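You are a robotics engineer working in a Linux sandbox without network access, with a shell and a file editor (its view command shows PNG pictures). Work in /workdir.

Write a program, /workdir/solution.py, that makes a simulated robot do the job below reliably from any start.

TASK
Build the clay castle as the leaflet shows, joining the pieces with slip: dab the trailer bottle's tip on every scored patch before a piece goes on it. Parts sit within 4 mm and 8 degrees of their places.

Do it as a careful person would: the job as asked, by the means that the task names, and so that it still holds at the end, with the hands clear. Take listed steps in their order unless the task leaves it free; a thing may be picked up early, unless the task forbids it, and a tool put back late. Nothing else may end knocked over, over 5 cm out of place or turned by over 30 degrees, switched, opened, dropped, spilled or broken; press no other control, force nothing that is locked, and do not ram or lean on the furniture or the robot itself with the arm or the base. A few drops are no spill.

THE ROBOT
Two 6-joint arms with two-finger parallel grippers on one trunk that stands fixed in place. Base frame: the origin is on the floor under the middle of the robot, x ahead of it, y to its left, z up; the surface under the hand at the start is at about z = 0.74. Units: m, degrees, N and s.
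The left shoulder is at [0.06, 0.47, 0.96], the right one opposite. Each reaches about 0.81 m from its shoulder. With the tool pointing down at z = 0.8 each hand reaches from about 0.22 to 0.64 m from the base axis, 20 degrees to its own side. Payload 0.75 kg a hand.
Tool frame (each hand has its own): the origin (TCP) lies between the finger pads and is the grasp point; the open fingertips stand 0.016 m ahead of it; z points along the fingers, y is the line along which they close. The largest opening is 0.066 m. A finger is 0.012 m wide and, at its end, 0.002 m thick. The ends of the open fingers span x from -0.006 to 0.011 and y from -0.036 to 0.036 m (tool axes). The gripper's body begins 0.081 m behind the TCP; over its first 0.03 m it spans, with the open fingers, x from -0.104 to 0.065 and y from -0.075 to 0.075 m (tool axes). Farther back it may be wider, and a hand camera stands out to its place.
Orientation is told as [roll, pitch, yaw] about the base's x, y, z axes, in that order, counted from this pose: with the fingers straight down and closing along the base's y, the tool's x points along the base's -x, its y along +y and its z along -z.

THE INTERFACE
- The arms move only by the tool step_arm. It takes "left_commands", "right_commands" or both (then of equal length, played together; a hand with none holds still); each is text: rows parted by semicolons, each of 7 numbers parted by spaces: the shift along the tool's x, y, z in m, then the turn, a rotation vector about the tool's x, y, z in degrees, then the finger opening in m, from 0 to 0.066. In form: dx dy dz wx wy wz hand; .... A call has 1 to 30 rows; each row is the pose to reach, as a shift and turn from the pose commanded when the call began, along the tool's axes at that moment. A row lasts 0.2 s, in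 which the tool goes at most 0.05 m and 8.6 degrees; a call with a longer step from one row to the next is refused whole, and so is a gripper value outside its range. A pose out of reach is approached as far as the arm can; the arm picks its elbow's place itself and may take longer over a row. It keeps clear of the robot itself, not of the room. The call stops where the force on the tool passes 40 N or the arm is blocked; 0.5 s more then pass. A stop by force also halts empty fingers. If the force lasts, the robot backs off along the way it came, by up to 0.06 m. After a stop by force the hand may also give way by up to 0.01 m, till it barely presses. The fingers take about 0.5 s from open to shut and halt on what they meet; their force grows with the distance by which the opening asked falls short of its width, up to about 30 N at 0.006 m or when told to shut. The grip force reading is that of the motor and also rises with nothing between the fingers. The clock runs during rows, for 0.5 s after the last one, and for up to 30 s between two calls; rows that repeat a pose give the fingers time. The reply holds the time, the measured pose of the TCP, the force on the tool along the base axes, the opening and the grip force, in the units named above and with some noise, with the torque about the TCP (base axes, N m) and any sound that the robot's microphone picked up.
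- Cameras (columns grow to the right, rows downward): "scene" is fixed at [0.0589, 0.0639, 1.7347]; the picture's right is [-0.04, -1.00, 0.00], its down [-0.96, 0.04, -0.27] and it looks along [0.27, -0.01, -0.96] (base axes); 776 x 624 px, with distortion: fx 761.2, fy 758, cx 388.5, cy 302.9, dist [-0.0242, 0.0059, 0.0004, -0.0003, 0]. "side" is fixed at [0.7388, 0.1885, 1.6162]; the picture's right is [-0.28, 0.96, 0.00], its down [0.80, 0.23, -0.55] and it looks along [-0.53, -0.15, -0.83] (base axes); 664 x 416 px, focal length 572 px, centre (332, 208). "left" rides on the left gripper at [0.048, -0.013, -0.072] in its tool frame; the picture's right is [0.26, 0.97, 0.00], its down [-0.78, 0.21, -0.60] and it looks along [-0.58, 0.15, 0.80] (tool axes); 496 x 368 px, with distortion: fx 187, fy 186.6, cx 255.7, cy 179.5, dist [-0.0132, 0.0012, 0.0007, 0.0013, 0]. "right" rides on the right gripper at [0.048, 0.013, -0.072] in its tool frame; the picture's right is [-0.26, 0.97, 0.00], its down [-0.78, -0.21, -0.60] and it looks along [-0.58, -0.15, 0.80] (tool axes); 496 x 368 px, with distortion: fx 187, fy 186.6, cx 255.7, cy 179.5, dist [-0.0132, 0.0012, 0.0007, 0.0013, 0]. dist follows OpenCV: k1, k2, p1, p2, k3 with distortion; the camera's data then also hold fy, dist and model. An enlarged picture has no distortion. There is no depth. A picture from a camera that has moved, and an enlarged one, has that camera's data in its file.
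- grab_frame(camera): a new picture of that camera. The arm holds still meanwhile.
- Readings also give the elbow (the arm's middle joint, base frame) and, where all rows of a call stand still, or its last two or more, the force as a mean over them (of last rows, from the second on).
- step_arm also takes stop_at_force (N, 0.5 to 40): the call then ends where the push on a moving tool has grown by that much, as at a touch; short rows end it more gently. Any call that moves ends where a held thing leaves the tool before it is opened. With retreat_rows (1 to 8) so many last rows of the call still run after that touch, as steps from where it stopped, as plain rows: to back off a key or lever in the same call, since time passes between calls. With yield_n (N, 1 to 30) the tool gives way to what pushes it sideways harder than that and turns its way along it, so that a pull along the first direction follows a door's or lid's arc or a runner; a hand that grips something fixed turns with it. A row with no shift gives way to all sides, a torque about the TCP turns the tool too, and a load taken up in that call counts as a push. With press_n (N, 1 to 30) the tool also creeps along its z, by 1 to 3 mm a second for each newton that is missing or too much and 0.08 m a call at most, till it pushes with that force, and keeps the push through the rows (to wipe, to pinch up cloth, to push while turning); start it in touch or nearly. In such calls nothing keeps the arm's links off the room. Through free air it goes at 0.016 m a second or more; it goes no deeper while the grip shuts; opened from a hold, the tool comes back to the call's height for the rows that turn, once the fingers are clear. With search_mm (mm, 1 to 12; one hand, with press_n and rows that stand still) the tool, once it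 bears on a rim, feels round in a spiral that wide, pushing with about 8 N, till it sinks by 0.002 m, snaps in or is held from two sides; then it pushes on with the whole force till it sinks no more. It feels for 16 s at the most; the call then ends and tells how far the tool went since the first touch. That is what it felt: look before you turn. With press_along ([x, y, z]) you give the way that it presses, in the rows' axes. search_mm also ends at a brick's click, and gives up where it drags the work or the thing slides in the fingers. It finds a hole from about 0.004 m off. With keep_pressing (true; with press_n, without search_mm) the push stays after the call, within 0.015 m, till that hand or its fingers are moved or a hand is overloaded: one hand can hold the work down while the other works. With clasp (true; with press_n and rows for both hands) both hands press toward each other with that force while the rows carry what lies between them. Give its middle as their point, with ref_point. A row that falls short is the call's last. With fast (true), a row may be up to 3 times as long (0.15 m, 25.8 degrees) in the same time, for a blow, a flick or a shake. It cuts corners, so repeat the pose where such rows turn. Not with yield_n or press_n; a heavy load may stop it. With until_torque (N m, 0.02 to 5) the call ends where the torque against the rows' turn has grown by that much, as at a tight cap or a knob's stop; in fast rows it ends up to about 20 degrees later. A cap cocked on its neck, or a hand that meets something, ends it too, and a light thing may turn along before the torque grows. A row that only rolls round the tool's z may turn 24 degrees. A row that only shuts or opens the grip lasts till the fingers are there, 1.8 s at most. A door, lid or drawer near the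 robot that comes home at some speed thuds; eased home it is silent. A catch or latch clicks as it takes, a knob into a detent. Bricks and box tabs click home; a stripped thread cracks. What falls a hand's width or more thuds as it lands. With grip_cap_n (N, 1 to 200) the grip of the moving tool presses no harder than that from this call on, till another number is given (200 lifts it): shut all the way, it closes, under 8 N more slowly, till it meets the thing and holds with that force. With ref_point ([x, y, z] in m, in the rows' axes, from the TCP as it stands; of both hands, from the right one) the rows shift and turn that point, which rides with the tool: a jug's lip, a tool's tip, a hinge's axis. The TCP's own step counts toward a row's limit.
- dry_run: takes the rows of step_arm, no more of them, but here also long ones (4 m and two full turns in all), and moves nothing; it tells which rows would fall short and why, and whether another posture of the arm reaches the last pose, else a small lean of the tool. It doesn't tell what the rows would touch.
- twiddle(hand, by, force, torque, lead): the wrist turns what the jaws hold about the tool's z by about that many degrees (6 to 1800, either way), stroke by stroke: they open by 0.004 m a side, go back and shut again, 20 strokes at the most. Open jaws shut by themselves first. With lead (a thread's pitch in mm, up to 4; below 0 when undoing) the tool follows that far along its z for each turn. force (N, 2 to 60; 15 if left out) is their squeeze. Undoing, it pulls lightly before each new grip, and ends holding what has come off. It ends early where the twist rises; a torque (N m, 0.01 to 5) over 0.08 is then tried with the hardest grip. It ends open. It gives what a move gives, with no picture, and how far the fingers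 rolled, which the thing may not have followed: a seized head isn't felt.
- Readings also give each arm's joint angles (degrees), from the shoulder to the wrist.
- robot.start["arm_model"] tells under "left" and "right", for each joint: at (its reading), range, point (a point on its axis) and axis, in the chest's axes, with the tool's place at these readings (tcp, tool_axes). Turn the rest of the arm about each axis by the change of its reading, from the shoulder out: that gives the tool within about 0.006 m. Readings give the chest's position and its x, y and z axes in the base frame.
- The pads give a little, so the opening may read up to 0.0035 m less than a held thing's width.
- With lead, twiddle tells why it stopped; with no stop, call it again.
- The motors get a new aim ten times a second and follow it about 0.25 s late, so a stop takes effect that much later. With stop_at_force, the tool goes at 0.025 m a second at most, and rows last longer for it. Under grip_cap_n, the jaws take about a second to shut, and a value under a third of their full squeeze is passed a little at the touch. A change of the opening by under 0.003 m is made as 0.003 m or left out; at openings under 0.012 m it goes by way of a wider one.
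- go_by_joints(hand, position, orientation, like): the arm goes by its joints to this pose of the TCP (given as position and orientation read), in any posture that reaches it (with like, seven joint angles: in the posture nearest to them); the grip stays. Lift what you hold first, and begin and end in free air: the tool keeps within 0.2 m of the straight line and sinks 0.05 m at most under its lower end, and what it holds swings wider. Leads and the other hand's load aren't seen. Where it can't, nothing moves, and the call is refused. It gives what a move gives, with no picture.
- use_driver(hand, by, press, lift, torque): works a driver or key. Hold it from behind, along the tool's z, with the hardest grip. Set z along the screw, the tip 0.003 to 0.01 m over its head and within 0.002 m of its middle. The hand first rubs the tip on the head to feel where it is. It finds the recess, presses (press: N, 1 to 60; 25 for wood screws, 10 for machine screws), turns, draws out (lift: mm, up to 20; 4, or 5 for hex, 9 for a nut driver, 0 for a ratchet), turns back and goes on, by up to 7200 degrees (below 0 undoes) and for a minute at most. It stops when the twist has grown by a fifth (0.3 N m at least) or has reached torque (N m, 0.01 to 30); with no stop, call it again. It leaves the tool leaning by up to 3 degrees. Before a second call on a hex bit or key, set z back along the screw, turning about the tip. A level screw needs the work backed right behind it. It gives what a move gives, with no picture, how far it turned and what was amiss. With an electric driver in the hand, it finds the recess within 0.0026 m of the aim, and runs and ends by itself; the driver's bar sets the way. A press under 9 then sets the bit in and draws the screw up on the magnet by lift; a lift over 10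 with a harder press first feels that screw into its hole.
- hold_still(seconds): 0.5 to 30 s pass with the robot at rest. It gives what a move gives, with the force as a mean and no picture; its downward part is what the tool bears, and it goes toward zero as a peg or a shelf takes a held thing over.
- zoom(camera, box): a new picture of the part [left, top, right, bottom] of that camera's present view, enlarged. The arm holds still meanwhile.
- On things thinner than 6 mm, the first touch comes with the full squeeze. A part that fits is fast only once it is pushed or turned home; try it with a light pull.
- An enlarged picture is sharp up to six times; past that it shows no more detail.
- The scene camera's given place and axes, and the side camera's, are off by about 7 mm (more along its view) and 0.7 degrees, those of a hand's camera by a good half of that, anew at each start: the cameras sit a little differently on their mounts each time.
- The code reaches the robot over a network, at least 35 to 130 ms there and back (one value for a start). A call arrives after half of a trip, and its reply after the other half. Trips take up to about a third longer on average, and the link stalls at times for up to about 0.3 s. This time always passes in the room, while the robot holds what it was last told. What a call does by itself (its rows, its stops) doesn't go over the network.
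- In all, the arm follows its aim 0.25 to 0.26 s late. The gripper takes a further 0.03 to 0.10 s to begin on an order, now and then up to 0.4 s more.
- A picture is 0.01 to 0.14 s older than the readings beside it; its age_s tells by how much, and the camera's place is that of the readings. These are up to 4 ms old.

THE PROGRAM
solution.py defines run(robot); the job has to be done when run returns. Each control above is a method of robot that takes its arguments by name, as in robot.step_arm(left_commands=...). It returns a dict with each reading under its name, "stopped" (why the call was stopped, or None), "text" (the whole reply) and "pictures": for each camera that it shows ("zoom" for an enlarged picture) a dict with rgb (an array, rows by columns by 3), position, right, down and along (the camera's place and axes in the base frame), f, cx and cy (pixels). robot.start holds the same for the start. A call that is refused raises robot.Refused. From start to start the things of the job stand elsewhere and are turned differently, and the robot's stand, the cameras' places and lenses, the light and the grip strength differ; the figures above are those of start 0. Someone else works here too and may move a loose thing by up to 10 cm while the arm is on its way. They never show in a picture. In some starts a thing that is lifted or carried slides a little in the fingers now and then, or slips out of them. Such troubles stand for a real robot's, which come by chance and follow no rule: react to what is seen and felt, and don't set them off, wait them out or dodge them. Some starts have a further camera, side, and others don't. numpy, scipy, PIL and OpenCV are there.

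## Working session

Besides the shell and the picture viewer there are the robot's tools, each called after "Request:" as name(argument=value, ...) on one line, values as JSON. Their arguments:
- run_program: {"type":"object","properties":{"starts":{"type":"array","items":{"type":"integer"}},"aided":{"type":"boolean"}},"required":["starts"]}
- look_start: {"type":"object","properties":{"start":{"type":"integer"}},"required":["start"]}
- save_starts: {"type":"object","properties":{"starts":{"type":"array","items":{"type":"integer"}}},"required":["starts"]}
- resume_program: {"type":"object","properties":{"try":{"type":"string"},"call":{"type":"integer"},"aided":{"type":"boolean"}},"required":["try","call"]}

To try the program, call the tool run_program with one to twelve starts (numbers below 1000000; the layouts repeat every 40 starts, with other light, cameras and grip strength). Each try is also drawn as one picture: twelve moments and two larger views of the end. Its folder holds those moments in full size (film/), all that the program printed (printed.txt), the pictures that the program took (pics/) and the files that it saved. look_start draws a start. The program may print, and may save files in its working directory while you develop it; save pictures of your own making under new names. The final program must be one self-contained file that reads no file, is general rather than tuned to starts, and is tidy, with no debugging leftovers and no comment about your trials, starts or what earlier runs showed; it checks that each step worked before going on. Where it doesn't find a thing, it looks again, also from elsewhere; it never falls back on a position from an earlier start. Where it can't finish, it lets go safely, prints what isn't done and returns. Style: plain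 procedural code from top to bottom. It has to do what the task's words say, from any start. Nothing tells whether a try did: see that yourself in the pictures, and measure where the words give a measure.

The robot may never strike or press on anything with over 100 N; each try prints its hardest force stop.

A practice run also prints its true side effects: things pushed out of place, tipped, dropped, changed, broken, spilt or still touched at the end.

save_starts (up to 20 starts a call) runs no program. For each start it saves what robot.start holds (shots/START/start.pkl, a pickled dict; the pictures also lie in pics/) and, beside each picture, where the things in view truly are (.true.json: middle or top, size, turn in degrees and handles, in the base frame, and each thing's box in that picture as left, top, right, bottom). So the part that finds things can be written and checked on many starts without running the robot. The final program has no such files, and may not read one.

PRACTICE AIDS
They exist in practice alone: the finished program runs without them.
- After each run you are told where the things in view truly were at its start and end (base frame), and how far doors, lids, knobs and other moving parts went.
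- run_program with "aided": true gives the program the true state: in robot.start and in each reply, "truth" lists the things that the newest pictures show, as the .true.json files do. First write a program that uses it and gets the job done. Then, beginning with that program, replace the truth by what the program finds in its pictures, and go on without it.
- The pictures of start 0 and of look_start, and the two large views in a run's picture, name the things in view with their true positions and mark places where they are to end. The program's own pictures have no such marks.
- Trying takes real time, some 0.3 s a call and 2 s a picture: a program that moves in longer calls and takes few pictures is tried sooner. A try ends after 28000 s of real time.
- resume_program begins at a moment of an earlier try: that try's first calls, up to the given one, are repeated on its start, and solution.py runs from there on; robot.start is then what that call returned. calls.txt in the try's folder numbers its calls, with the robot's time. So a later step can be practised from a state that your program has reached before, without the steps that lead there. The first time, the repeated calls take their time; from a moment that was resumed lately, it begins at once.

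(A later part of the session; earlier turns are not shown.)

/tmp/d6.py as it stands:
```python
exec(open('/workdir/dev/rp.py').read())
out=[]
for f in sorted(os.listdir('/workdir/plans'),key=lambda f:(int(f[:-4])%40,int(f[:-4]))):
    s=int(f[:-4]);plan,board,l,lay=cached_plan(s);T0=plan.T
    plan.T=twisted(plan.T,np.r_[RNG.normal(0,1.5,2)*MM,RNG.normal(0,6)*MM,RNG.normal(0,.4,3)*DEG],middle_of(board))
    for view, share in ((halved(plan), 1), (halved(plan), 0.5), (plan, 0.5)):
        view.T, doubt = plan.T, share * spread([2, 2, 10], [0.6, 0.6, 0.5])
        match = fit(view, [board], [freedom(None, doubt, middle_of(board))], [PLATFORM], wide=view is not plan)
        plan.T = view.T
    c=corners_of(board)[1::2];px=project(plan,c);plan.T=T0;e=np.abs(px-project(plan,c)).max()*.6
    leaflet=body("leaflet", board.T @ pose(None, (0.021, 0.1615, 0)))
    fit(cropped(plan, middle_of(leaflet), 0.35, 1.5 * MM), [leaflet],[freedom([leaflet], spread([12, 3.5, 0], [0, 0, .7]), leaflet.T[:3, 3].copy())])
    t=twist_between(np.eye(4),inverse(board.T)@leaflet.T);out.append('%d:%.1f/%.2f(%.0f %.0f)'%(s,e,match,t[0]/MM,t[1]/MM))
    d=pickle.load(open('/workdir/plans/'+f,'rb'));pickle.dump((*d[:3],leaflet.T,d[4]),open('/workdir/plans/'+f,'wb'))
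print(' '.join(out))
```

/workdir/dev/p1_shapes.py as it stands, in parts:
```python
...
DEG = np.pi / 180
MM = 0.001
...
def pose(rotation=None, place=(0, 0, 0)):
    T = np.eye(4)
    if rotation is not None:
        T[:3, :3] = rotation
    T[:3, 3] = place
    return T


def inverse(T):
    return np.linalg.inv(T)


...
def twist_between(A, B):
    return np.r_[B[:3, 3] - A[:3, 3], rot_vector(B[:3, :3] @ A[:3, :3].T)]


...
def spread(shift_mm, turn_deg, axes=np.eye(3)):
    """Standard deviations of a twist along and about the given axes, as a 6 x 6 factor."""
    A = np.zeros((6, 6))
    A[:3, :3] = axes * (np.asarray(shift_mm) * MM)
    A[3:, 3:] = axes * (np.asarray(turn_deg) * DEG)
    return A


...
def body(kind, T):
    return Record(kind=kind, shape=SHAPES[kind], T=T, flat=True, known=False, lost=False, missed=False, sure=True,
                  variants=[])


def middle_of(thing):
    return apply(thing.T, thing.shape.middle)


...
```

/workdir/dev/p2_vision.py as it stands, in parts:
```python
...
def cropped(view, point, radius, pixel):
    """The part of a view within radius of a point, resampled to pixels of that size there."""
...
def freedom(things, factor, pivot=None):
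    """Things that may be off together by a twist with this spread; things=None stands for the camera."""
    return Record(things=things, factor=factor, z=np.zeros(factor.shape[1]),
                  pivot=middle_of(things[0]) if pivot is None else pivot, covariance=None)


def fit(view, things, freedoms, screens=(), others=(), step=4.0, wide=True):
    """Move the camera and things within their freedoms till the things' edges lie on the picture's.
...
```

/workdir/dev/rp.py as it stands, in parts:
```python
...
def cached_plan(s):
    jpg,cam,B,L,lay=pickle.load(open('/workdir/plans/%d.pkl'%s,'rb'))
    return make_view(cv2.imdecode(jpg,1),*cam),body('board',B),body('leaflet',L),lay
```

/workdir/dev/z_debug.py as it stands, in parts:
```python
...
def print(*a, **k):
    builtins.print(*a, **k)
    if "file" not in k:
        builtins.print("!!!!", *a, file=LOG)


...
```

```bash
cd /workdir/dev; cat pa_build.py
```

```text
# ---------------------------------------------------------------- picking up and setting down

FLOOR_ENDS = np.array([(x, y, 9) for x in (-95, 95) for y in (-30, 0, 30)]) * MM


def clearing_height(piece, tool):
    """How far the fingers must rise from this grasp to be well over the piece."""
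    return corners_of(piece)[:, 2].max() - apply(tool, [0, 0, 16 * MM])[2] + 20 * MM


def closed_grip(piece, tool):
    """How a piece sits once the fingers have closed on it from this pose: centred, and flat against the pads."""
    seen = inverse(piece.T) @ tool
    closing, pads = seen[:3, 1], apply(seen, PADS)
    square = closing * (np.abs(closing) == np.abs(closing).max() if piece.shape.turns else np.array([1, 1, 0]))
    square /= np.linalg.norm(square)
    slide = square * (square @ (piece.shape.middle - pads))
    return inverse(twisted(seen, np.r_[slide, rot_vector(rot_between(closing, square))], pads))


def close_on(arm, piece, width):
    set_fingers(arm, 0)
    if not -5 * MM < arm.opening - width < 3 * MM:
        set_fingers(arm, max(width, arm.opening) + 14 * MM)
        piece.lost = True
        raise Trouble(f"the fingers did not close on the {piece.kind}")
    arm.held, arm.width = piece, width
    arm.grip = arm.first_grip = closed_grip(piece, tool_at(arm))


def pick(piece, carry):
    """Look at the piece from just above, come down around it, close and lift."""
    arm, grasp = carry.arm, carry.grasp
    for thing in present():
        if thing.missed:
            if among(thing, WORLD.pieces):
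                refute(thing)
            raise Trouble(f"the {thing.kind} seems to have moved")
    use_arm(arm)
    arm.asked = roomy_opening(piece.T @ grasp, carry.span, without(present(), piece) + [WORLD.leaflet, PLATFORM])
    way = way_out(piece.T @ grasp)
    above = min(clearing_height(piece, piece.T @ grasp), 0.06) * way
    variant = piece.variants[:1]
    for _ in range(3):
        approach(arm, shifted(piece.T @ grasp, above))
        look(arm, [piece], corners_of(piece))
        if variant and variant[0] is not piece.variants[0]:
            raise Trouble(f"the {piece.kind} lies another way up than it seemed")
        distance, angle = miss_of(tool_at(arm), shifted(piece.T @ grasp, above))
        if distance < 4 * MM and angle < 5 * DEG:
            break
    for attempt in range(3):
        settle(arm, joints_for(arm, piece.T @ grasp), way=way)
        miss = tool_at(arm)[:3, 3] - (piece.T @ grasp)[:3, 3]
        if miss @ way > 7 * MM or attempt == 2 and np.linalg.norm(miss) > 4 * MM:
            raise Trouble(f"the fingers did not get around the {piece.kind}")
        if np.linalg.norm(miss - (miss @ way) * way) < 1.3 * MM and abs(miss @ way) < 1.6 * MM:
            break
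    close_on(arm, piece, carry.width)
    back_off(arm, (0.085 if piece is WORLD.bottle else 0.03) * way)


def touch_down(arm, tool, before=()):
    """Lower the tool to this pose and on, till what it holds bears lightly. Gives the height where it touched."""
    for depth in np.array([2.5, 4.7, 7.0, 9.5]) * MM:
        short = settle(arm, joints_for(arm, shifted(tool, -depth * UP)), before, touch=True)
        if short > 1.3 * MM:
            return short - depth
        before = ()
    raise Trouble(f"the {arm.held.kind} met nothing where it should")


def release(arm, place):
    """Stop pressing, open the fingers, and leave the piece level on its place."""
    piece = arm.held
    send(arm, [links(arm, arm.q - expected_lag(arm, arm.q, 0.3 * arm.way))[2]])
    tool = tool_at(arm)
    T = tool @ arm.grip
    piece.T = pose(rot_between(T[:3, :3] @ place[2, :3], UP) @ T[:3, :3], [*T[:2, 3], place[2, 3]])
    piece.flat, piece.sure, piece.rivals = piece is not WORLD.bottle, True, []
    arm.held = None
    set_fingers(arm, roomy_opening(tool, arm.width, without(present(), piece) + [WORLD.leaflet]))


def rise_from(arm, piece):
    tool = tool_at(arm)
    back_off(arm, min(clearing_height(piece, tool), 0.06) * way_out(tool))


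def hover_over(arm, anchor, places, rise, aside, extras=0.0):
    """Carry the held thing over the best of these places (in the anchor's frame) and look. Gives that place."""
    for attempt in range(3):
        place = places[best_place(arm, anchor.T @ places, rise, extras)]
        above = rise * UP + anchor.T[:3, :3] @ aside
        if anchor is WORLD.floor and attempt == 0:
            view_castle(arm, shifted(anchor.T @ place @ inverse(arm.grip), above - 0.02 * UP))
        approach(arm, shifted(anchor.T @ place @ inverse(arm.grip), above))
        look_at_place(arm, anchor, place)
        distance, angle = miss_of(tool_at(arm) @ arm.grip, shifted(anchor.T @ place, above))
        if distance < 3.5 * MM and angle < 5 * DEG:
            break
    return place


def held_corners(arm):
    return apply(tool_at(arm) @ arm.grip, arm.held.shape.corners)


def look_at_place(arm, anchor, place):
    points = [held_corners(arm), apply(anchor.T @ place, arm.held.shape.corners)]
    points += [corners_of(anchor)] * (anchor is not WORLD.board)
    look(arm, [anchor] * (anchor is WORLD.stand), np.vstack(points), 0.55)
    if anchor.missed:
        raise Trouble(f"the {anchor.kind} seems to have moved")


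def go_over(arm, tool, spots):
    """Go to a place above this tool pose from which the camera shows the most of these spots of the castle."""
    points, things = apply(WORLD.floor.T, spots), present() + WORLD.fixtures
    sideways = (-105, -75, -45, -30, -15, 0, 15, 30, 45, 75, 105)
    moves = np.array(list(itertools.product(sideways, sideways, (28, 70), (0, 22))))
    tools = np.array([shifted(tool @ pose(rot_y(move[3] * DEG)), move[:3] * MM) for move in moves])

    def hindrance(i):
        return unseen_from(arm, tools[i], points, things) if gap(with_load(arm, tools[i]), things) > 9 * MM else np.inf

    cost = np.linalg.norm(moves[:, :3], axis=1) / 60 + moves[:, 3] / 22 + 0.2 * discomfort(arm, tools)
    best, total = cheapest(cost, hindrance)
    goal = joints_for(arm, tools[best]) if total < np.inf else lifted(arm, joints_for(arm, tool), 0.03)
    drive(arm, way_to(arm, goal) + [(goal, 3), (goal, 1)])


def view_castle(arm, tool):
    """Measure the castle's pose from a place above this tool pose where the floor's rim shows well."""
    go_over(arm, tool, FLOOR_ENDS)
    look(arm, [WORLD.floor], np.vstack([held_corners(arm), corners_of(WORLD.floor)]), 0.55)


def put_down(arm, anchor, places, rise=0.025, extras=0.0):
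    """Set the held thing down on the board or in the stand."""
    piece, place = arm.held, hover_over(arm, anchor, places, rise, np.zeros(3), extras)
    tool = anchor.T @ place @ inverse(arm.grip)
    if touch_down(arm, tool, [(joints_for(arm, shifted(tool, 0.5 * rise * UP)), 3)]) > 9 * MM:
        raise Trouble(f"the {arm.held.kind} met something on its way down")
    release(arm, anchor.T @ place)
    rise_from(arm, piece)


def put_away(arm):
    """Free the hand: the bottle goes into its stand, a piece onto the board."""
    piece = arm.held
    if piece is WORLD.bottle:
        likes = likes_of(piece.shape)
        return put_down(arm, WORLD.stand, IN_STAND @ likes, 0.082, 6 * (1 - likes[:, 0, 0]) ** 0.5)
    places, extras = free_places(piece, present(), True)
    likes = likes_of(piece.shape)
    places = (inverse(WORLD.board.T) @ places[:, None] @ likes).reshape(-1, 4, 4)
    put_down(arm, WORLD.board, places, extras=3 * np.repeat(extras, len(likes)))


def lay_down(arm):
    """The last resort for a thing that sits badly in the fingers: lower it by feel on a free place, and let go."""
    piece = arm.held
    places, costs = free_places(body("cone", np.eye(4)), present(), False)
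    tools = np.array([pose(tool_at(arm)[:3, :3], T[:3, 3] + (0.03 + 2 * piece.shape.radius) * UP) for T in places])
    tool = tools[np.argmin(3 * costs + discomfort(arm, tools))] if len(places) else tool_at(arm)
    approach(arm, tool)
    while settle(arm, joints_for(arm, tool), touch=True) < 3 * MM and tool[2, 3] > BOARD_Z + 0.02:
        tool = shifted(tool, -5 * MM * UP)
    piece.lost, arm.held = True, None
    set_fingers(arm, WIDEST)
    back_off(arm, 0.06 * UP)


def free_hand(arm):
    for _ in range(3):
        try:
            return put_away(arm)
        except Trouble:
            if arm.held is None:
                raise
            back_off(arm, 0.02 * UP)
    lay_down(arm)
    raise Trouble(f"the {arm.name} hand could only lay down what it held")


def move_on_board(piece, carry):
    pick(piece, carry)
    put_down(carry.arm, WORLD.board, inverse(WORLD.board.T) @ carry.place @ likes_of(piece.shape))
    look(carry.arm, [piece], corners_of(piece))


def clear_away(points, works_without):
    """Move the loose piece away that keeps the hand from these points; works_without(pieces) tells which it is."""
    def distance(place):
        return np.linalg.norm((points - place)[:, :2], axis=1).min()

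    loose = sorted((t for t in present() if among(t, WORLD.pieces)), key=lambda t: distance(middle_of(t)))
    for count, blocker in enumerate(loose[:6], 1):
        if works_without(loose[:count]):
            inspect(blocker)
            near = without(present(), blocker)
            places, costs = free_places(blocker, near, False)
            costs += [12 * max(1 - distance(T[:3, 3]) / 0.17, 0) for T in places]
            carry = route(blocker, places, costs, 0.04, near) if len(places) else None
            if carry:
                move_on_board(blocker, carry)
            return carry is not None
    return False


def bring_near(piece, goal, rise, ghosts=()):
    """Set a piece down anew, as often as needed, till one carry takes it to the goal. Gives that carry.

    ghosts stand in for pieces that will be in the castle by then."""
    def route_without(pieces):
        return route(piece, [goal], [0], rise, without(present(), piece, *pieces) + list(ghosts))

    for _ in range(7):
        inspect(piece)
        carry = route_without([])
        if carry is None:
            if not clear_away(np.array([middle_of(piece), goal[:3, 3]]), route_without):
                break
        elif carry.last:
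            return carry
        else:
            move_on_board(piece, carry)
    piece.lost = True
    raise Trouble(f"no grasp takes the {piece.kind} to its place")


def aim_of(step):
    """The step's place, drawn half way toward where the pieces under it sit, and kept clear of those beside it."""
    offsets = [patch.under.seat[:3, 3] - patch.under.place[:3, 3] for patch in step.patches]
    aim = shifted(step.place, np.mean(offsets, 0) * [0.5, 0.5, 0])
    beside = [body(other.kind, other.seat) for other in joined_steps() if other.place[2, 3] == step.place[2, 3]]
    for _ in range(3):
        if gap([body(step.kind, aim)], beside) < 1.6 * MM:
            aim = shifted(aim, step.aside / 10)
    return aim


def join(arm, step):
    """Set the held piece on its place in the castle, look, and set it anew if it stands off."""
    piece, floor = arm.held, WORLD.floor
    place = hover_over(arm, floor, aim_of(step) @ likes_of(piece.shape), step.rise, step.aside)

    def tool_for(shift):
        return shifted(floor.T @ place @ inverse(arm.grip), shift)

    beside = joints_for(arm, tool_for(20 * MM * UP + floor.T[:3, :3] @ step.aside))
    settle(arm, joints_for(arm, tool_for(6 * MM * UP)), [(beside, 1 + int(step.rise / 0.012))])
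    look_at_place(arm, floor, place)
    if not stays_wet(step, -10):
        raise Trouble(f"the slip for the {piece.kind} has dried")
    lead, step.tried = np.zeros(3), piece
    for allowed in np.array([1.0, 1.0, 1.1, 1.3, 1.5, 1.8, 2.2, 2.8]) * MM:
        aim = tool_for(lead)
        touch_down(arm, aim)
        lead = np.clip(0.4 * lead - 0.6 * (tool_at(arm) - aim)[:3, 3] * [1, 1, 0], -1.3 * MM, 1.3 * MM)
        if is_near(piece, tool_at(arm) @ arm.grip, floor.T @ place, allowed):
            release(arm, floor.T @ place)
            if seat_seen(arm, piece) is None or is_near(piece, piece.T, floor.T @ place, allowed + 0.7 * MM):
                rise_from(arm, piece)
                if confirm(arm, step, piece, 3.8 * MM):
                    return
                settle(arm, joints_for(arm, piece.T @ inverse(arm.grip)))
            close_on(arm, piece, arm.width)
        look_at_place(arm, floor, place)
    raise Trouble(f"the {piece.kind} does not settle on its place")


def seat_seen(arm, piece, widest=1.0):
    """Look how a piece stands on the castle; None if the picture does not tell."""
    try:
        look(arm, [piece, WORLD.floor], corners_of(piece, WORLD.floor), 0.55, widest=widest)
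    except Trouble:
        return None
    return inverse(WORLD.floor.T) @ piece.T


def is_seated(step, piece, seat, allowed):
    return any(is_near(piece, seat, place, allowed) for place in step.place @ likes_of(piece.shape))


def confirm(arm, step, piece, allowed):
    """Look at a piece that was set on the castle; if it stands in its place, it is part of the castle from now on."""
    floor = WORLD.floor
    before, seat = inverse(floor.T) @ piece.T, seat_seen(arm, piece)
    if seat is None:
        raise Trouble(f"the {piece.kind} is not seen on the castle")
    if miss_of(seat, before)[0] < 2 * MM:
        seat = twisted(seat, 0.35 * twist_between(seat, before), seat[:3, 3])
    if not is_seated(step, piece, seat, allowed):
        return False
    step.seat, step.joined, step.good = seat, WORLD.time, is_seated(step, piece, seat, 4.2 * MM)
    WORLD.things, WORLD.pieces = without(WORLD.things, piece), without(WORLD.pieces, piece)
    shape_castle()
    return True


def joined_steps():
    return [step for step in itertools.chain(*WORLD.rounds) if step.joined]


def shape_castle():
    """The floor's solid takes in the pieces that are joined to it."""
    parts = [convex(apply(step.seat, part.corners) / MM)
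             for step in joined_steps() for part in SHAPES[step.kind].parts]
    WORLD.floor.shape = SHAPES["floor"] = solid(BARE_FLOOR.parts + parts, turns=1)


def measure_castle(arm, side):
    """Look at the whole castle from one side, and measure each piece's seat anew against the floor's rim."""
    floor, steps = WORLD.floor, joined_steps()
    top = apply(floor.T, [0, 0, 0.5 * floor.shape.height])
    go_view(arm, top, 0.15 + 0.5 * floor.shape.height, UP + 0.4 * side * floor.T[:3, 1], apply(floor.T, FLOOR_ENDS))
    view = look(arm, [floor], corners_of(floor), 0.4)
    plate, pieces = body("bare floor", floor.T), [body(step.kind, floor.T @ step.seat) for step in steps]
    freedoms = [freedom([piece], loose_spread(piece, 0.7)) for piece in pieces]
    fit(view, [plate] + pieces, [freedom(None, spread(2, 0.25), top)] + freedoms, [PLATFORM, WORLD.leaflet],
        without(present(), floor), 3, False)
    for step, piece in zip(steps, pieces):
        change = twist_between(step.seat, inverse(floor.T) @ piece.T)
        step.seat = twisted(step.seat, 0.6 * change * (min(plate.firm, piece.match) > 0.45), step.seat[:3, 3])
    shape_castle()


def review(step):
    """After a trouble, see whether the piece that was being set down stands on its patch; then its slip has set."""
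    piece, goal, step.tried = step.tried, WORLD.floor.T @ step.place, None
    if piece.lost or np.linalg.norm(piece.T[:3, 3] - goal[:3, 3]) < 0.02:
        arm, last = nearest_arm(goal[:3, 3]), (piece.T, piece.lost)
        use_arm(arm)
        for turn in (0, 50, -50):
            outward = rot_z(turn * DEG) @ np.where(step.place[:2, 3].any(), np.sign(step.place[:3, 3]), -1) * [1, 1, 0]
            piece.T, piece.lost = WORLD.floor.T @ step.place, False
            go_view(arm, middle_of(piece), 0.17, UP + 0.6 * WORLD.floor.T[:3, :3] @ outward)
            if seat_seen(arm, piece, 2.5) is not None and confirm(arm, step, piece, 8 * MM):
                return
        piece.T, piece.lost = last


def is_near(piece, T, goal, allowed):
    twist = twist_between(goal, T)
    return (np.linalg.norm(twist[:2]) < allowed and abs(twist[2]) < 4 * MM and np.linalg.norm(twist[3:5]) < 5 * DEG
            and abs(twist[5]) * (piece.shape.turns > 0) < 1.5 * DEG + allowed * 1.2 * DEG / MM)


# ---------------------------------------------------------------- slip

SLIP_LIFE, SETTING_TIME, CARRY_TIME = 210.0, 35.0, 30.0


def dab_spots(patch):
    x, y, z, half_x, half_y = patch
    if half_x == half_y:
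        offsets = [(7 * MM * np.cos(a), 7 * MM * np.sin(a)) for a in np.array([90, 210, 330]) * DEG]
    else:
        reach = 0.75 * max(half_x, half_y)
        offsets = np.outer(np.linspace(-reach, reach, 3 if reach < 0.02 else 5), [half_x > half_y, half_x < half_y])
    return np.array([(x + dx, y + dy, z) for dx, dy in offsets])


def tip_in_view(arm, grip):
    arm.lens.T = arm.mount
    pixel = project(arm.lens, grip[:3, 3])
    return ((pixel > 8) & (pixel < arm.lens.size - 8)).all()


def dab_turn(arm, grip, spots, things):
    """How to hold the bottle at these spots: in reach, clear of the castle, its tip in view. Gives the cost too."""
    leans = [np.eye(3)] + [rot_about(np.array([np.cos(a), np.sin(a), 0]) * tilt * DEG)
                           for tilt in (8, 16, 24, 32, 42) for a in np.arange(12) * np.pi / 6]
    turns = np.array([lean @ rot_z(yaw * DEG) for lean in leans for yaw in range(0, 360, 15)])
    bottles = np.tile(np.eye(4), (len(turns), len(spots), 1, 1))
    bottles[..., :3, :3], bottles[..., :3, 3] = turns[:, None], spots
    tools = bottles @ inverse(grip)
    cost = hand_costs(arm, tools, 0.02).max(1) + (np.arccos(turns[:, 2, 2].clip(-1, 1)) / (28 * DEG)) ** 2
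    cost += 0.2 * np.nan_to_num(np.abs(joints_for(arm, tools[:, 0]) - arm.q).max(1))

    def hindrance(i):
        near = 9 * MM
        for tool, T in zip(tools[i], bottles[i]):
            near = min(gap([body("bottle but its tip", T)], things, near),
                       gap(hand_solids(tool, 0.04), things, near + 3 * MM) - 3 * MM)
            if near < 3 * MM:
                return np.inf
        unseen = hidden(apply(tools[i, 0], arm.mount[:3, 3]), spots + 3 * MM * UP, things, 1 * MM)
        return 4 * (1 - near / (9 * MM)) + 1.5 * unseen.mean()

    best, total = cheapest(cost, hindrance)
    return turns[best], total


def bottle_carry(arm, patches, left_out=()):
    """The grasp of the bottle in its stand that serves these patches best; None if none serves the first."""
    bottle, grasps = WORLD.bottle, grasps_of("bottle")
    things = without(present(), bottle, *left_out) + [WORLD.leaflet, PLATFORM]
    slants = np.arctan2(-grasps.T[:, 2, 0], -grasps.T[:, 2, 2]) / DEG
    likings = grasps.cost + np.abs(slants - 20) / 30 + [1.5 - 1.5 * tip_in_view(arm, inverse(T)) for T in grasps.T]
    best = Record(cost=np.inf)
    for g in sorted(np.flatnonzero((slants > 15) & (slants < 55)), key=lambda g: likings[g]):
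        tools = bottle.T @ likes_of(bottle.shape) @ grasps.T[g]
        like, cost = cheapest(hand_costs(arm, tools, 0.085), lambda i: crowding(tools[i], 0.04, things, 0.085))
        cost = cost / 2 + likings[g]
        for k, spots in enumerate(patches):
            if cost < best.cost:
                trouble = dab_turn(arm, inverse(grasps.T[g]), spots, things)[1]
                cost += max(trouble - 1.5, 0) if trouble < np.inf or k == 0 else 30
        if cost < best.cost:
            best = Record(arm=arm, grasp=inverse(bottle.T) @ tools[like], width=grasps.width[g], span=grasps.width[g],
                          cost=cost)
    return best if best.cost < np.inf else None


def look_at_spots(arm, spots):
    """Look at spots of the castle and at the bottle in the hand."""
    return look(arm, [], np.vstack([apply(WORLD.floor.T, spots), held_corners(arm)]))


def is_bare(view, spot):
    """Whether the score lines still show on a spot of the castle; a drop of slip covers them."""
    grid = np.stack(np.meshgrid(*2 * [np.arange(-16, 17) * 0.4 * MM], [0.7 * MM]), -1)[:, :, 0]
    points, core = apply(WORLD.floor.T, spot + grid), np.s_[11:22, 11:22]
    pixels = project(view, points).astype(np.float32)
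    if ((pixels[core] < 3) | (pixels[core] > view.size - 4)).any() or hidden(
            view.T[:3, 3], points[core].reshape(-1, 3), view.riders, 1.5 * MM).any():
        return False
    light = np.log(cv2.remap(view.rgb, pixels, None, cv2.INTER_CUBIC).mean(2).astype(np.float32) + 10)
    lines = cv2.morphologyEx(cv2.GaussianBlur(light, (0, 0), 0.7), cv2.MORPH_BLACKHAT, np.ones((7, 7), np.uint8))
    return cv2.GaussianBlur(lines, (0, 0), 3.0)[core].min() > 0.06


def dab_patch(arm, spots):
    """Touch these spots of the castle with the bottle's tip till each shows a drop. False if the grip won't do."""
    floor = WORLD.floor
    R, cost = dab_turn(arm, arm.grip, apply(floor.T, spots), present() + [WORLD.leaflet, PLATFORM])
    if cost == np.inf:
        return False
    # A drop leaves the tip just before it touches, while the arm still swings a little about its waist.
    swing = 3 * MM * arm.side * np.cross(UP, floor.T[:3, 3] - shoulder_of(arm))
    spare = len(spots) // 3

    def tool_for(spot, height):
        return pose(R, apply(floor.T, spot) - swing + height * UP) @ inverse(arm.grip)

    view_castle(arm, tool_for(spots[0], 0))
    for attempt in range(3):
        approach(arm, tool_for(spots[0], 8 * MM))
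        if tip_in_view(arm, arm.grip):
            look_at_spots(arm, spots)
        depth, before = (1.2 + attempt) * MM, ()
        for spot in spots:
            short = settle(arm, joints_for(arm, tool_for(spot, -depth)), before, touch=True)
            if short > 8 * MM:
                raise Trouble("the bottle met something on its way down")
            depth -= 0.5 * (short - 1 * MM)
            before = [(joints_for(arm, shifted(tool_at(arm), 9 * MM * UP)), 2)]
        back_off(arm, 15 * MM * UP)
        go_over(arm, tool_for(spots[-1], 0), spots)
        view = look_at_spots(arm, spots)
        spots = np.array([spot for spot in spots if is_bare(view, spot)])
        if len(spots) <= spare * (attempt > 0):
            return True
    raise Trouble("no slip comes onto a patch")


def bring_bottle_home():
    if not bottle_is_home():
        carry = bring_near(WORLD.bottle, WORLD.stand.T @ IN_STAND, 0.082)
        pick(WORLD.bottle, carry)
        put_away(carry.arm)


def dab(patches):
    """Take the bottle, dab these patches, and put it back; with a new grasp where one does not serve for all."""
    bottle, arm = WORLD.bottle, WORLD.arms[1]
    bring_bottle_home()
    for _ in range(len(patches) + 2):
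        spots = [apply(WORLD.floor.T @ patch.under.seat, patch.spots) for patch in patches]
        carry = bottle_carry(arm, spots)
        if carry is None:
            ends = np.array([spots[0][0], middle_of(bottle)])
            if not clear_away(ends, lambda pieces: bottle_carry(arm, spots[:1], pieces)):
                break
            continue
        pick(bottle, carry)
        while patches:
            wait_till(patches[0].under.joined + SETTING_TIME - 10)
            began = WORLD.time
            if not dab_patch(arm, apply(patches[0].under.seat, patches[0].spots)):
                break
            patches.pop(0).dabbed = began + 8
        put_away(arm)
        if not patches:
            return
    raise Trouble("the bottle cannot be brought to a patch")


def wait_till(time):
    while WORLD.time < time:
        take_readings(WORLD.robot.hold_still(seconds=float(np.clip(time - WORLD.time, 0.5, 30))))


# ---------------------------------------------------------------- the job

def leaflet_steps():
    """The steps in the leaflet's order, in rounds that are dabbed together."""
    def step(kind, place, patches, rise=25, aside=(0, 0), yaw=0):
        patches = [Record(under=under, spots=dab_spots(SHAPES[under.kind].scored[i]), dabbed=-np.inf)
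                   for under, i in patches]
        return Record(kind=kind, place=pose(rot_z(yaw * DEG), np.array(place) * MM), patches=patches, rise=rise * MM,
                      aside=np.r_[aside, 0] * MM, tried=None, seat=None, joined=None, good=False)

    floor = Record(kind="floor", place=np.eye(4), seat=np.eye(4), joined=-np.inf)
    back = step("window wall", (0, 22.5, 10), [(floor, 0)])
    sides = [step("short wall", (37 * x, 0, 10), [(floor, i)], 68, (0, -4), 90) for x, i in ((-1, 1), (1, 2))]
    front = step("gate wall", (0, -22.5, 10), [(floor, 3), (floor, 4)], 68, (0, -4))
    roof = step("roof", (0, 0, 65.3), [(back, 0), (front, 0)])
    turret = step("turret", (0, 0, 75.5), [(roof, 0)])
    spire = step("spire", (0, 0, 103.7), [(turret, 0)])
    towers = [step("tower", (68.3 * x, 0, 10), [(floor, i)], 75, (4 * x, 0)) for x, i in ((-1, 5), (1, 6))]
    cones = [step("cone", (68.3 * x, 0, 80.2), [(tower, 0)], 25, (2 * x, 0)) for x, tower in zip((-1, 1), towers)]
    return [[back, *sides, front], [roof], [turret], [spire, *towers], cones]


def stays_wet(step, seconds):
    return all(WORLD.time + seconds - patch.dabbed < SLIP_LIFE for patch in step.patches)


def build_round(steps):
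    """Lay the round's pieces ready, dab their patches, and join as many as the slip stays wet for."""
    if steps[0].tried is not None:
        return review(steps[0])
    for piece in WORLD.pieces:
        if not piece.lost:
            inspect(piece)
    chosen, ghosts = [], []
    for step in steps:
        goal = WORLD.floor.T @ step.place
        free = [t for t in without(WORLD.pieces, *chosen) if t.kind == step.kind and not t.lost]
        if not free:
            raise Trouble(f"a {step.kind} is not found")
        chosen.append(min(free, key=lambda t: np.linalg.norm(t.T[:3, 3] - goal[:3, 3])))
        bring_near(chosen[-1], goal, step.rise, ghosts)
        ghosts.append(body(step.kind, goal))
    if not stays_wet(steps[0], CARRY_TIME):
        dab([patch for k, step in enumerate(steps) if not stays_wet(step, (k + 3) * CARRY_TIME)
             for patch in step.patches])
    for step, piece in zip(steps, chosen):
        if not stays_wet(step, CARRY_TIME):
            return
        carry = bring_near(piece, WORLD.floor.T @ step.place, step.rise)
        pick(piece, carry)
        join(carry.arm, step)
        for side in (-1, 1):
            measure_castle(carry.arm, side)


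def recover():
    """At the start and after a trouble: get the hands out of the work, see where everything is, and free the hands."""
    for arm in WORLD.arms:
        if not arm.parked:
            if arm.held is None and arm.asked == 0:
                arm.asked = 20 * MM
            back_off(arm, (0.085 if arm.held is WORLD.bottle else 0.05) * UP)
    find_things()
    for arm in WORLD.arms:
        if arm.held is not None:
            free_hand(arm)
    for thing in (WORLD.floor, WORLD.stand, WORLD.bottle):
        if thing.lost:
            raise Trouble(f"the {thing.kind} is not found")


def begin(robot):
    WORLD.robot, WORLD.board, WORLD.leaflet = robot, None, None
    WORLD.arms = [new_arm(name, robot.start) for name in ("left", "right")]
    take_readings(robot.start)
    WORLD.things = [body(kind, np.eye(4)) for kind in ("floor", "stand", "bottle", *LONG_WALLS, "roof", "turret",
                                                       "spire", *2 * ["short wall", "tower", "cone"])]
    for thing in WORLD.things:
        thing.lost = True
    WORLD.floor, WORLD.stand, WORLD.bottle, *WORLD.pieces = WORLD.things
    WORLD.fixtures, WORLD.refuted = [TABLE, PLATFORM], []
    WORLD.rounds = leaflet_steps()


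def work():
    """Do what is still to do, from wherever the job stands."""
    for arm in WORLD.arms:
        if arm.looks < 3:
            use_arm(arm)
    for steps in WORLD.rounds:
        while steps[-1].joined is None:
            build_round([step for step in steps if step.joined is None])
    bring_bottle_home()


def finish():
    """Leave the hands empty and clear of the work, let the last join set, and tell what is not done."""
    for arm, _ in itertools.product(WORLD.arms, range(3)):
        try:
            if arm.held is not None:
                free_hand(arm)
            park(arm)
        except (Trouble, WORLD.robot.Refused) as trouble:
            print(f"{WORLD.time:.0f} s: {trouble}")
    steps = list(itertools.chain(*WORLD.rounds))
    wait_till(max(step.joined or 0 for step in steps) + SETTING_TIME)
    for step in steps:
        if not step.good:
            print(f"Not done: a {step.kind} {'sits off its place' if step.joined else 'is not on the castle'}.")
    if WORLD.bottle.lost or not bottle_is_home():
        print("Not done: the bottle is not in its stand.")


def run(robot):
    begin(robot)
    for _ in range(20):
        try:
            recover()
            work()
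            break
        except (Trouble, robot.Refused) as trouble:
            print(f"{WORLD.time:.0f} s: {trouble}")
    finish()
```

```bash
cd /workdir/dev; cat p8_locate.py; sed -n 195,267p p2_vision.py
```

```text
# ---------------------------------------------------------------- finding the things

IN_STAND = pose(None, (0, 0, 12 * MM))


def board_grid(xs, ys, zs):
    return apply(WORLD.board.T, np.array(list(itertools.product(xs, ys, zs))))


def plan_of(picture, tiles):
    centre = WORLD.board.T[:2, 3]
    plan = plan_view(picture.T[:3, 3], centre - [0.2, 0.42], centre + [0.32, 0.56], FINE)
    paint(plan, picture)
    whole = plan.rgb.copy()
    for tile in tiles:
        paint(plan, tile, whole)
    return plan


def scene_plan():
    """A plan of the table from enlarged scene pictures, set right by the board's outline."""
    for arm in WORLD.arms:
        park(arm)
    picture = view_of(WORLD.robot.grab_frame(camera="scene")["pictures"]["scene"])
    first = WORLD.leaflet is None
    if first:
        WORLD.board = find_board(picture)
    board = WORLD.board
    area = board_grid(np.arange(-0.5, 0.381, 0.02), np.arange(-0.14, 0.201, 0.02), [0.02])
    plan = plan_of(picture, [view_of(WORLD.robot.zoom(camera="scene", box=box)["pictures"]["zoom"])
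                             for box in tile_boxes(picture, area)])
    for view, share in ((halved(plan), 1), (halved(plan), 0.5), (plan, 0.5)):
        view.T, doubt = plan.T, share * spread([2, 2, 10], [0.6, 0.6, 0.5])
        match = fit(view, [board], [freedom(None, doubt, middle_of(board))], [PLATFORM], wide=view is not plan)
        plan.T = view.T
    if match < 0.3:
        raise Trouble("the board is not seen")
    if first:
        leaflet = WORLD.leaflet = body("leaflet", board.T @ pose(None, (0.021, 0.1615, 0)))
        fit(cropped(plan, middle_of(leaflet), 0.35, 1.5 * MM), [leaflet],
            [freedom([leaflet], spread([12, 3.5, 0], [0, 0, 0.7]), leaflet.T[:3, 3].copy())])
        WORLD.fixtures += [board, leaflet]
    return plan


def hand_plan(arm, along):
    """A plan of one part of the board from a hand's camera."""
    use_arm(arm)
    point = apply(WORLD.board.T, [along, 0.02, 0.01])
    go_view(arm, point, 0.28, UP)
    return plan_of(look(arm, [], point[None], 0.8), [])


def outline_kind(thing):
    return "window wall" if thing.kind in LONG_WALLS else thing.kind


def take_over(thing, found, survey):
    """A lost thing is this one that was found."""
    T = found.T
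    if thing is WORLD.floor and thing.shape.height > 0.02:
        T = max(T, T @ pose(rot_z(np.pi)), key=lambda A: A[:3, 0] @ thing.T[:3, 0])
    thing.T, thing.lost, thing.rivals = T, False, found.rivals
    thing.sure = thing.flat = found.flat and off_board(WORLD.board, middle_of(thing)) < -0.012 and (
        tilt_of(T) < 5 * DEG or thing.kind == "turret")
    if among(thing, WORLD.pieces):
        give_variants(thing)
        if thing.flat:
            weigh(survey.fine, thing, survey.things)
    elif thing is not WORLD.bottle:
        thing.sure = thing.flat = True


def locate(plan, check):
    """Search a plan for the lost things; with check, first see whether the others are still in their places."""
    survey, stand, bottle = prepare_survey(plan, WORLD.board, WORLD.leaflet), WORLD.stand, WORLD.bottle
    for thing in present():
        trial = body(thing.kind, thing.T)
        survey.things, accepted = without(present(), thing), survey.things
        judge(survey, trial, loose_spread(thing, 1.0))
        survey.things = accepted
        thing.lost = check and trial.score < 0.95 and (trial.seen > 30 or thing is not bottle)
        if not thing.lost:
            if check and thing.flat and miss_of(trial.T, thing.T)[0] > 4 * MM:
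                thing.T = trial.T
            accept(survey, thing)
    bottle.lost = bottle.lost or (stand.lost and among(bottle, present()))
    lost = [t for t in without(WORLD.things, bottle) if t.lost]
    kinds = ["bottle in stand" if t is stand and bottle.lost else outline_kind(t) for t in lost]
    for found in detect(survey, kinds) if lost else ():
        take_over(next(t for t, kind in zip(lost, kinds) if t.lost and kind == found.kind), found, survey)
    if stand.lost:
        grid = project(survey.coarse, board_grid(np.arange(-0.36, 0.4, 0.05), np.arange(-0.1, 0.16, 0.05), [0.04]))
        for found in detect(survey, ["stand"], [(pixel, 1.0) for pixel in grid]):
            take_over(stand, found, survey)
    if bottle.lost and not stand.lost:
        home = body("bottle", stand.T @ IN_STAND)
        survey.things = [t for t in survey.things if "stand" not in t.kind] + [stand]
        judge(survey, home, spread([1, 1, 2], [2, 2, 0]))
        elsewhere = detect(survey, ["bottle"]) if home.match < 0.5 else []
        if elsewhere:
            take_over(bottle, elsewhere[0], survey)
        elif home.match > 0.3:
            bottle.T, bottle.lost, bottle.flat, bottle.sure = stand.T @ IN_STAND, False, False, True
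    tell_long_walls_apart()


def find_things():
    """Look over the table with the scene camera, and with the hands for what that does not show."""
    locate(scene_plan(), True)
    left, right = WORLD.arms
    for arm, along in ((left, -0.2), (left, -0.38), (right, 0.0), (right, 0.24)):
        if any(t.lost for t in WORLD.things) and arm.held is None and not WORLD.floor.lost:
            locate(hand_plan(arm, along), False)
    for thing in WORLD.things:
        thing.missed = False


def bottle_is_home():
    return np.linalg.norm((inverse(WORLD.stand.T @ IN_STAND) @ WORLD.bottle.T)[:3, 3]) < 15 * MM


def aligned(T, piece):
    """Of the poses that have the same outline as T, the one turned least from the piece's."""
    turns = [v.turn for v in piece.variants] or [np.eye(4)]
    return max((T @ turn @ like for turn in turns for like in likes_of(piece.shape)),
               key=lambda A: np.trace(A[:3, :3].T @ piece.T[:3, :3]))


def telling_side(piece, sides_seen):
    """The direction from which a look would tell most about a piece."""
    faces = [(piece.T @ v.turn)[:3, 2] for v in piece.variants if v.odds > piece.variants[0].odds - 2.01]
    if "wall" in piece.kind:
        faces = [piece.T[:3, 1], -piece.T[:3, 1]]
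    home = shoulder_of(nearest_arm(middle_of(piece))) - middle_of(piece)
    sides = [np.array([0.7 * np.cos(a), 0.7 * np.sin(a), 0.71]) for a in np.arange(16) * np.pi / 8]
    return max(sides, key=lambda side: sum(np.clip(face @ side, 0, 0.6) for face in faces) * (not piece.known)
               + 0.5 * home @ side - 2 * sum(max(side @ seen - 0.55, 0) for seen in sides_seen))


def refute(piece):
    piece.lost = True
    WORLD.refuted.append((outline_kind(piece), middle_of(piece)))


def inspect(piece):
    """Look at a piece from several sides till two looks agree on its pose and it is clear which way up it is."""
    arm = nearest_arm(middle_of(piece))
    sides_seen, last = [], None
    while not (piece.sure and (piece.known or not piece.variants)):
        if len(sides_seen) == (3 if last is None else 6):
            if piece.sure:
                piece.known = True
                return
            refute(piece)
            raise Trouble(f"the {piece.kind} is not where it seemed to lie")
        use_arm(arm)
        arm.asked = WIDEST
        sides_seen.append(telling_side(piece, sides_seen))
        go_view(arm, middle_of(piece), 0.14 + piece.shape.radius, sides_seen[-1])
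        try:
            look(arm, [piece], corners_of(piece), 0.45,
                 [] if piece.sure else [piece.T] + [aligned(T, piece) for T in piece.rivals])
        except Trouble:
            if piece.sure:
                refute(piece)
                raise
            continue
        if last is not None and not piece.sure:
            last = aligned(last, piece)
            turned = rot_vector(last[:3, :3].T @ piece.T[:3, :3]) * [1, 1, piece.shape.turns > 0]
            piece.sure = (np.linalg.norm(apply(last, piece.shape.middle) - middle_of(piece)) < 6 * MM
                          and np.linalg.norm(turned) < 6 * DEG)
        last = piece.T
def firmness(view, points, normals, on_edge):
    """The share of edge points that lie on an edge, among those that fix the worst fixed level direction."""
    pull = np.einsum("ni,nik->nk", normals, pixel_flow(view, points, view.T[:3, 3])[:, :, :2])
    pull *= ((points - view.T[:3, 3]) @ view.T[:3, 2] / view.f)[:, None]
    return eigvalsh(pull.T @ (pull * on_edge[:, None]), pull.T @ pull + 5 * np.eye(2))[0]


def freedom(things, factor, pivot=None):
    """Things that may be off together by a twist with this spread; things=None stands for the camera."""
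    return Record(things=things, factor=factor, z=np.zeros(factor.shape[1]),
                  pivot=middle_of(things[0]) if pivot is None else pivot, covariance=None)


def fit(view, things, freedoms, screens=(), others=(), step=4.0, wide=True):
    """Move the camera and things within their freedoms till the things' edges lie on the picture's.

    screens and others only hide. Each thing gets seen (number of visible edge points) and
    match (the share of them that lie on an edge); each freedom gets its remaining covariance."""
    solids = list(things) + list(others)
    screens = list(screens) + without(view.riders, *things)
    movers = [[view] + view.riders if f.things is None else f.things for f in freedoms]
    origins = [[t.T for t in group] for group in movers]
    spans = np.cumsum([0] + [len(f.z) for f in freedoms])

    def place():
        for f, group, origin in zip(freedoms, movers, origins):
            for thing, T in zip(group, origin):
                thing.T = twisted(T, f.factor @ f.z, f.pivot)

    def gather(chosen):
        found = [edge_points(view, t, step, solids, screens) for t in chosen]
        owner = np.concatenate([np.full(len(p[0]), i) for i, p in enumerate(found)])
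        return owner, *(np.vstack(a) for a in zip(*found))

    def flow_of(f, chosen, owner, points):
        moved = [f.things is None or among(t, f.things) for t in chosen]
        sign = -1.0 if f.things is None else 1.0
        return sign * np.array(moved)[owner, None, None] * (pixel_flow(view, points, f.pivot) @ f.factor)

    for f in freedoms if wide else ():
        chosen = things if f.things is None else f.things
        owner, points, pixels, normals = gather(chosen)
        if len(points) >= 12:
            some = RNG.permutation(len(points))[:300]
            f.z = search(view, pixels[some], normals[some], flow_of(f, chosen, owner[some], points[some]))
            place()
    information = np.eye(spans[-1])
    for reach in (3.0, 2.5, 2.0, 1.5):
        owner, points, pixels, normals = gather(things)
        counts = np.bincount(owner, minlength=len(things))
        on_edge = np.zeros(len(points))
        if len(points) < 8:
            break
        offset, clear = nearest_edges(view, pixels, normals, reach)
        J = np.einsum("ni,nik->nk", normals, np.concatenate([flow_of(f, things, owner, points) for f in freedoms], 2))
        z, change = np.concatenate([f.z for f in freedoms]), np.zeros(spans[-1])
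        trust = clear / 0.7 ** 2 / np.sqrt(1 + counts[owner] / 30)
        for _ in range(4):
            weight = trust / (1 + ((offset - J @ change) / (0.4 * reach)) ** 2) ** 2
            information = np.eye(len(z)) + J.T @ (J * weight[:, None])
            change = np.linalg.solve(information, J.T @ (weight * offset) - z)
        for f, a, b in zip(freedoms, spans, spans[1:]):
            f.z = (z + change)[a:b]
        place()
        on_edge = (np.abs(offset - J @ change) < 1.0) * np.minimum(clear / 0.6, 1)
    covariance = np.linalg.inv(information)
    for f, a, b in zip(freedoms, spans, spans[1:]):
        f.covariance = f.factor @ covariance[a:b, a:b] @ f.factor.T
    for i, thing in enumerate(things):
        own = owner == i
        thing.seen, thing.match = counts[i], on_edge[own].sum() / max(counts[i], 1)
        thing.firm = firmness(view, points[own], normals[own], on_edge[own])
    return on_edge.mean() if len(on_edge) else 0.0
```

```bash
cd /workdir/dev; export OMP_NUM_THREADS=1; cat rp.py | head -60; grep -n "leaflet" p1_shapes.py; cat > /tmp/d7.py <<'EOF'
exec(open('/workdir/dev/rp.py').read())
plan,board,l,lay=cached_plan(48)
for k in range(6):
    leaflet=body("leaflet", board.T @ pose(None, (0.021, 0.1615, 0)))
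    m=fit(cropped(plan, middle_of(leaflet), 0.35, 1.5 * MM), [leaflet],[freedom([leaflet], spread([12, 3.5, 0], [0, 0, .7]), leaflet.T[:3, 3].copy())])
    t=twist_between(np.eye(4),inverse(board.T)@leaflet.T);print(np.round(t[:2]/MM),round(t[5]/DEG,1),round(m,2))
EOF
python3 /tmp/d7.py
```

```text
exec(open('/workdir/dev/dbg.py').read())
import io
class Rob:
    class Refused(Exception): pass
class U(pickle.Unpickler):
    def persistent_load(s,p):
        return {'robot':lambda:Rob(),'shape':lambda:SHAPES[p[1]],'fixed':lambda:{'platform':PLATFORM,'table':TABLE}[p[1]],'rgb':lambda:None}[p[0]]()
FLOOR0=SHAPES['floor']
def restore(state):
    SHAPES['floor']=FLOOR0
    w,extra=U(io.BytesIO(state)).load();vars(WORLD).clear();vars(WORLD).update(w);SHAPES['floor']=WORLD.floor.shape;return extra
def rundir(run): return glob.glob('/workdir/runs/%s*'%run)[0] if not os.path.isdir('/workdir/runs/'+run) else '/workdir/runs/'+run
def load_look(run,n):
    state,meta,png,truth=pickle.load(open('%s/L%03d.pkl'%(rundir(run),n),'rb'))
    args=restore(state);pic=dict(meta,rgb=cv2.imdecode(png,1))
    WORLD.robot.zoom=lambda **k:{'pictures':{'zoom':pic}}
    return args,truth
def load_plan(run,n):
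    state,cam,jpg=pickle.load(open('%s/P%03d.pkl'%(rundir(run),n),'rb'))
    args=restore(state);return make_view(cv2.imdecode(jpg,1),*cam),args[0]
def tw(A,B):
    t=twist_between(A,B);return '%s%s'%((t[:3]/MM).round(1),(t[3:]/DEG).round(1))
def cached_plan(s):
    jpg,cam,B,L,lay=pickle.load(open('/workdir/plans/%d.pkl'%s,'rb'))
    return make_view(cv2.imdecode(jpg,1),*cam),body('board',B),body('leaflet',L),lay
207:    "leaflet": solid([convex([(x, y + d, z) for x in (-210, 210) for y, z in ((0, 0), (147, 261)) for d in (0, 4)])]),
[ 14. 117.] 0.0 0.44
[ 21. 117.] 0.0 0.45
[  8. 117.] 0.1 0.52
[  8. 117.] 0.1 0.52
[  8. 117.] 0.1 0.52
[  8. 117.] 0.1 0.52
```

```bash
cd /workdir/dev; export OMP_NUM_THREADS=1; grep -n "def spread" -A6 p*.py; sed -i 's/spread(\[12, 3.5, 0\]/spread([3.5, 12, 0]/' p8_locate.py /tmp/d6.py /tmp/d7.py; python3 /tmp/d7.py; cat /tmp/det.txt | wc -l; cat dettest.py | head -40
```

```text
p1_shapes.py:93:def spread(shift_mm, turn_deg, axes=np.eye(3)):
p1_shapes.py-94-    """Standard deviations of a twist along and about the given axes, as a 6 x 6 factor."""
p1_shapes.py-95-    A = np.zeros((6, 6))
p1_shapes.py-96-    A[:3, :3] = axes * (np.asarray(shift_mm) * MM)
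p1_shapes.py-97-    A[3:, 3:] = axes * (np.asarray(turn_deg) * DEG)
p1_shapes.py-98-    return A
p1_shapes.py-99-
[ 39. 160.] -0.3 0.38
[ 39. 160.] -0.3 0.38
[ 39. 160.] -0.3 0.38
[ 39. 160.] -0.3 0.38
[ 39. 160.] -0.3 0.38
[ 39. 160.] -0.3 0.38
11
exec(open('/workdir/dev/rp.py').read())
TA=json.load(open('/workdir/truth_all.json'))
def test(s):
    plan,b,l,lay=cached_plan(s);WORLD.board,WORLD.leaflet,WORLD.refuted,WORLD.arms=b,l,[],[]
    WORLD.things=[body(k,np.eye(4)) for k in ("floor","stand","bottle",*LONG_WALLS,"roof","turret","spire",*2*["short wall","tower","cone"])]
    for t in WORLD.things: t.lost=True
    WORLD.floor,WORLD.stand,WORLD.bottle,*WORLD.pieces=WORLD.things
    t0=time.time();sc={}
    global accept
    def accept(sv,t): sc[id(t)]=(t.kind,round(float(t.score),2));_acc(sv,t)
    locate(plan,True)
    TB=truth_bodies(TA[str(lay)],True);fl=[t for t in TB if t.kind=='floor'][0]
    off=middle_of(WORLD.floor)-fl.c;off[2]=0;bad=[]
    for t in WORLD.things:
        c=[x for x in TB if outline_kind(x)==outline_kind(t)]
        if not c: continue
        C=corners_of(t);m=(C.min(0)+C.max(0))/2-off;x=min(c,key=lambda x:np.linalg.norm(x.c-m));e=np.linalg.norm(x.c-m)
        if t.lost or e>.009 or (x.tilt>3 and t.flat and t.kind!='turret'): bad.append((t.kind,'LOST' if t.lost else round(e*1000),x.tilt,round(tilt_of(t.T)/DEG)))
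    print(s,'%.0fs'%(time.time()-t0),bad,'low',sorted(sc.values(),key=lambda v:v[1])[:2],flush=True)
_acc=accept
if __name__=='__main__':
    from multiprocessing import Pool
    Pool(2).map(test,[int(a) for a in sys.argv[1:]] or sorted(int(f[:-4]) for f in os.listdir('/workdir/plans')),1)
```

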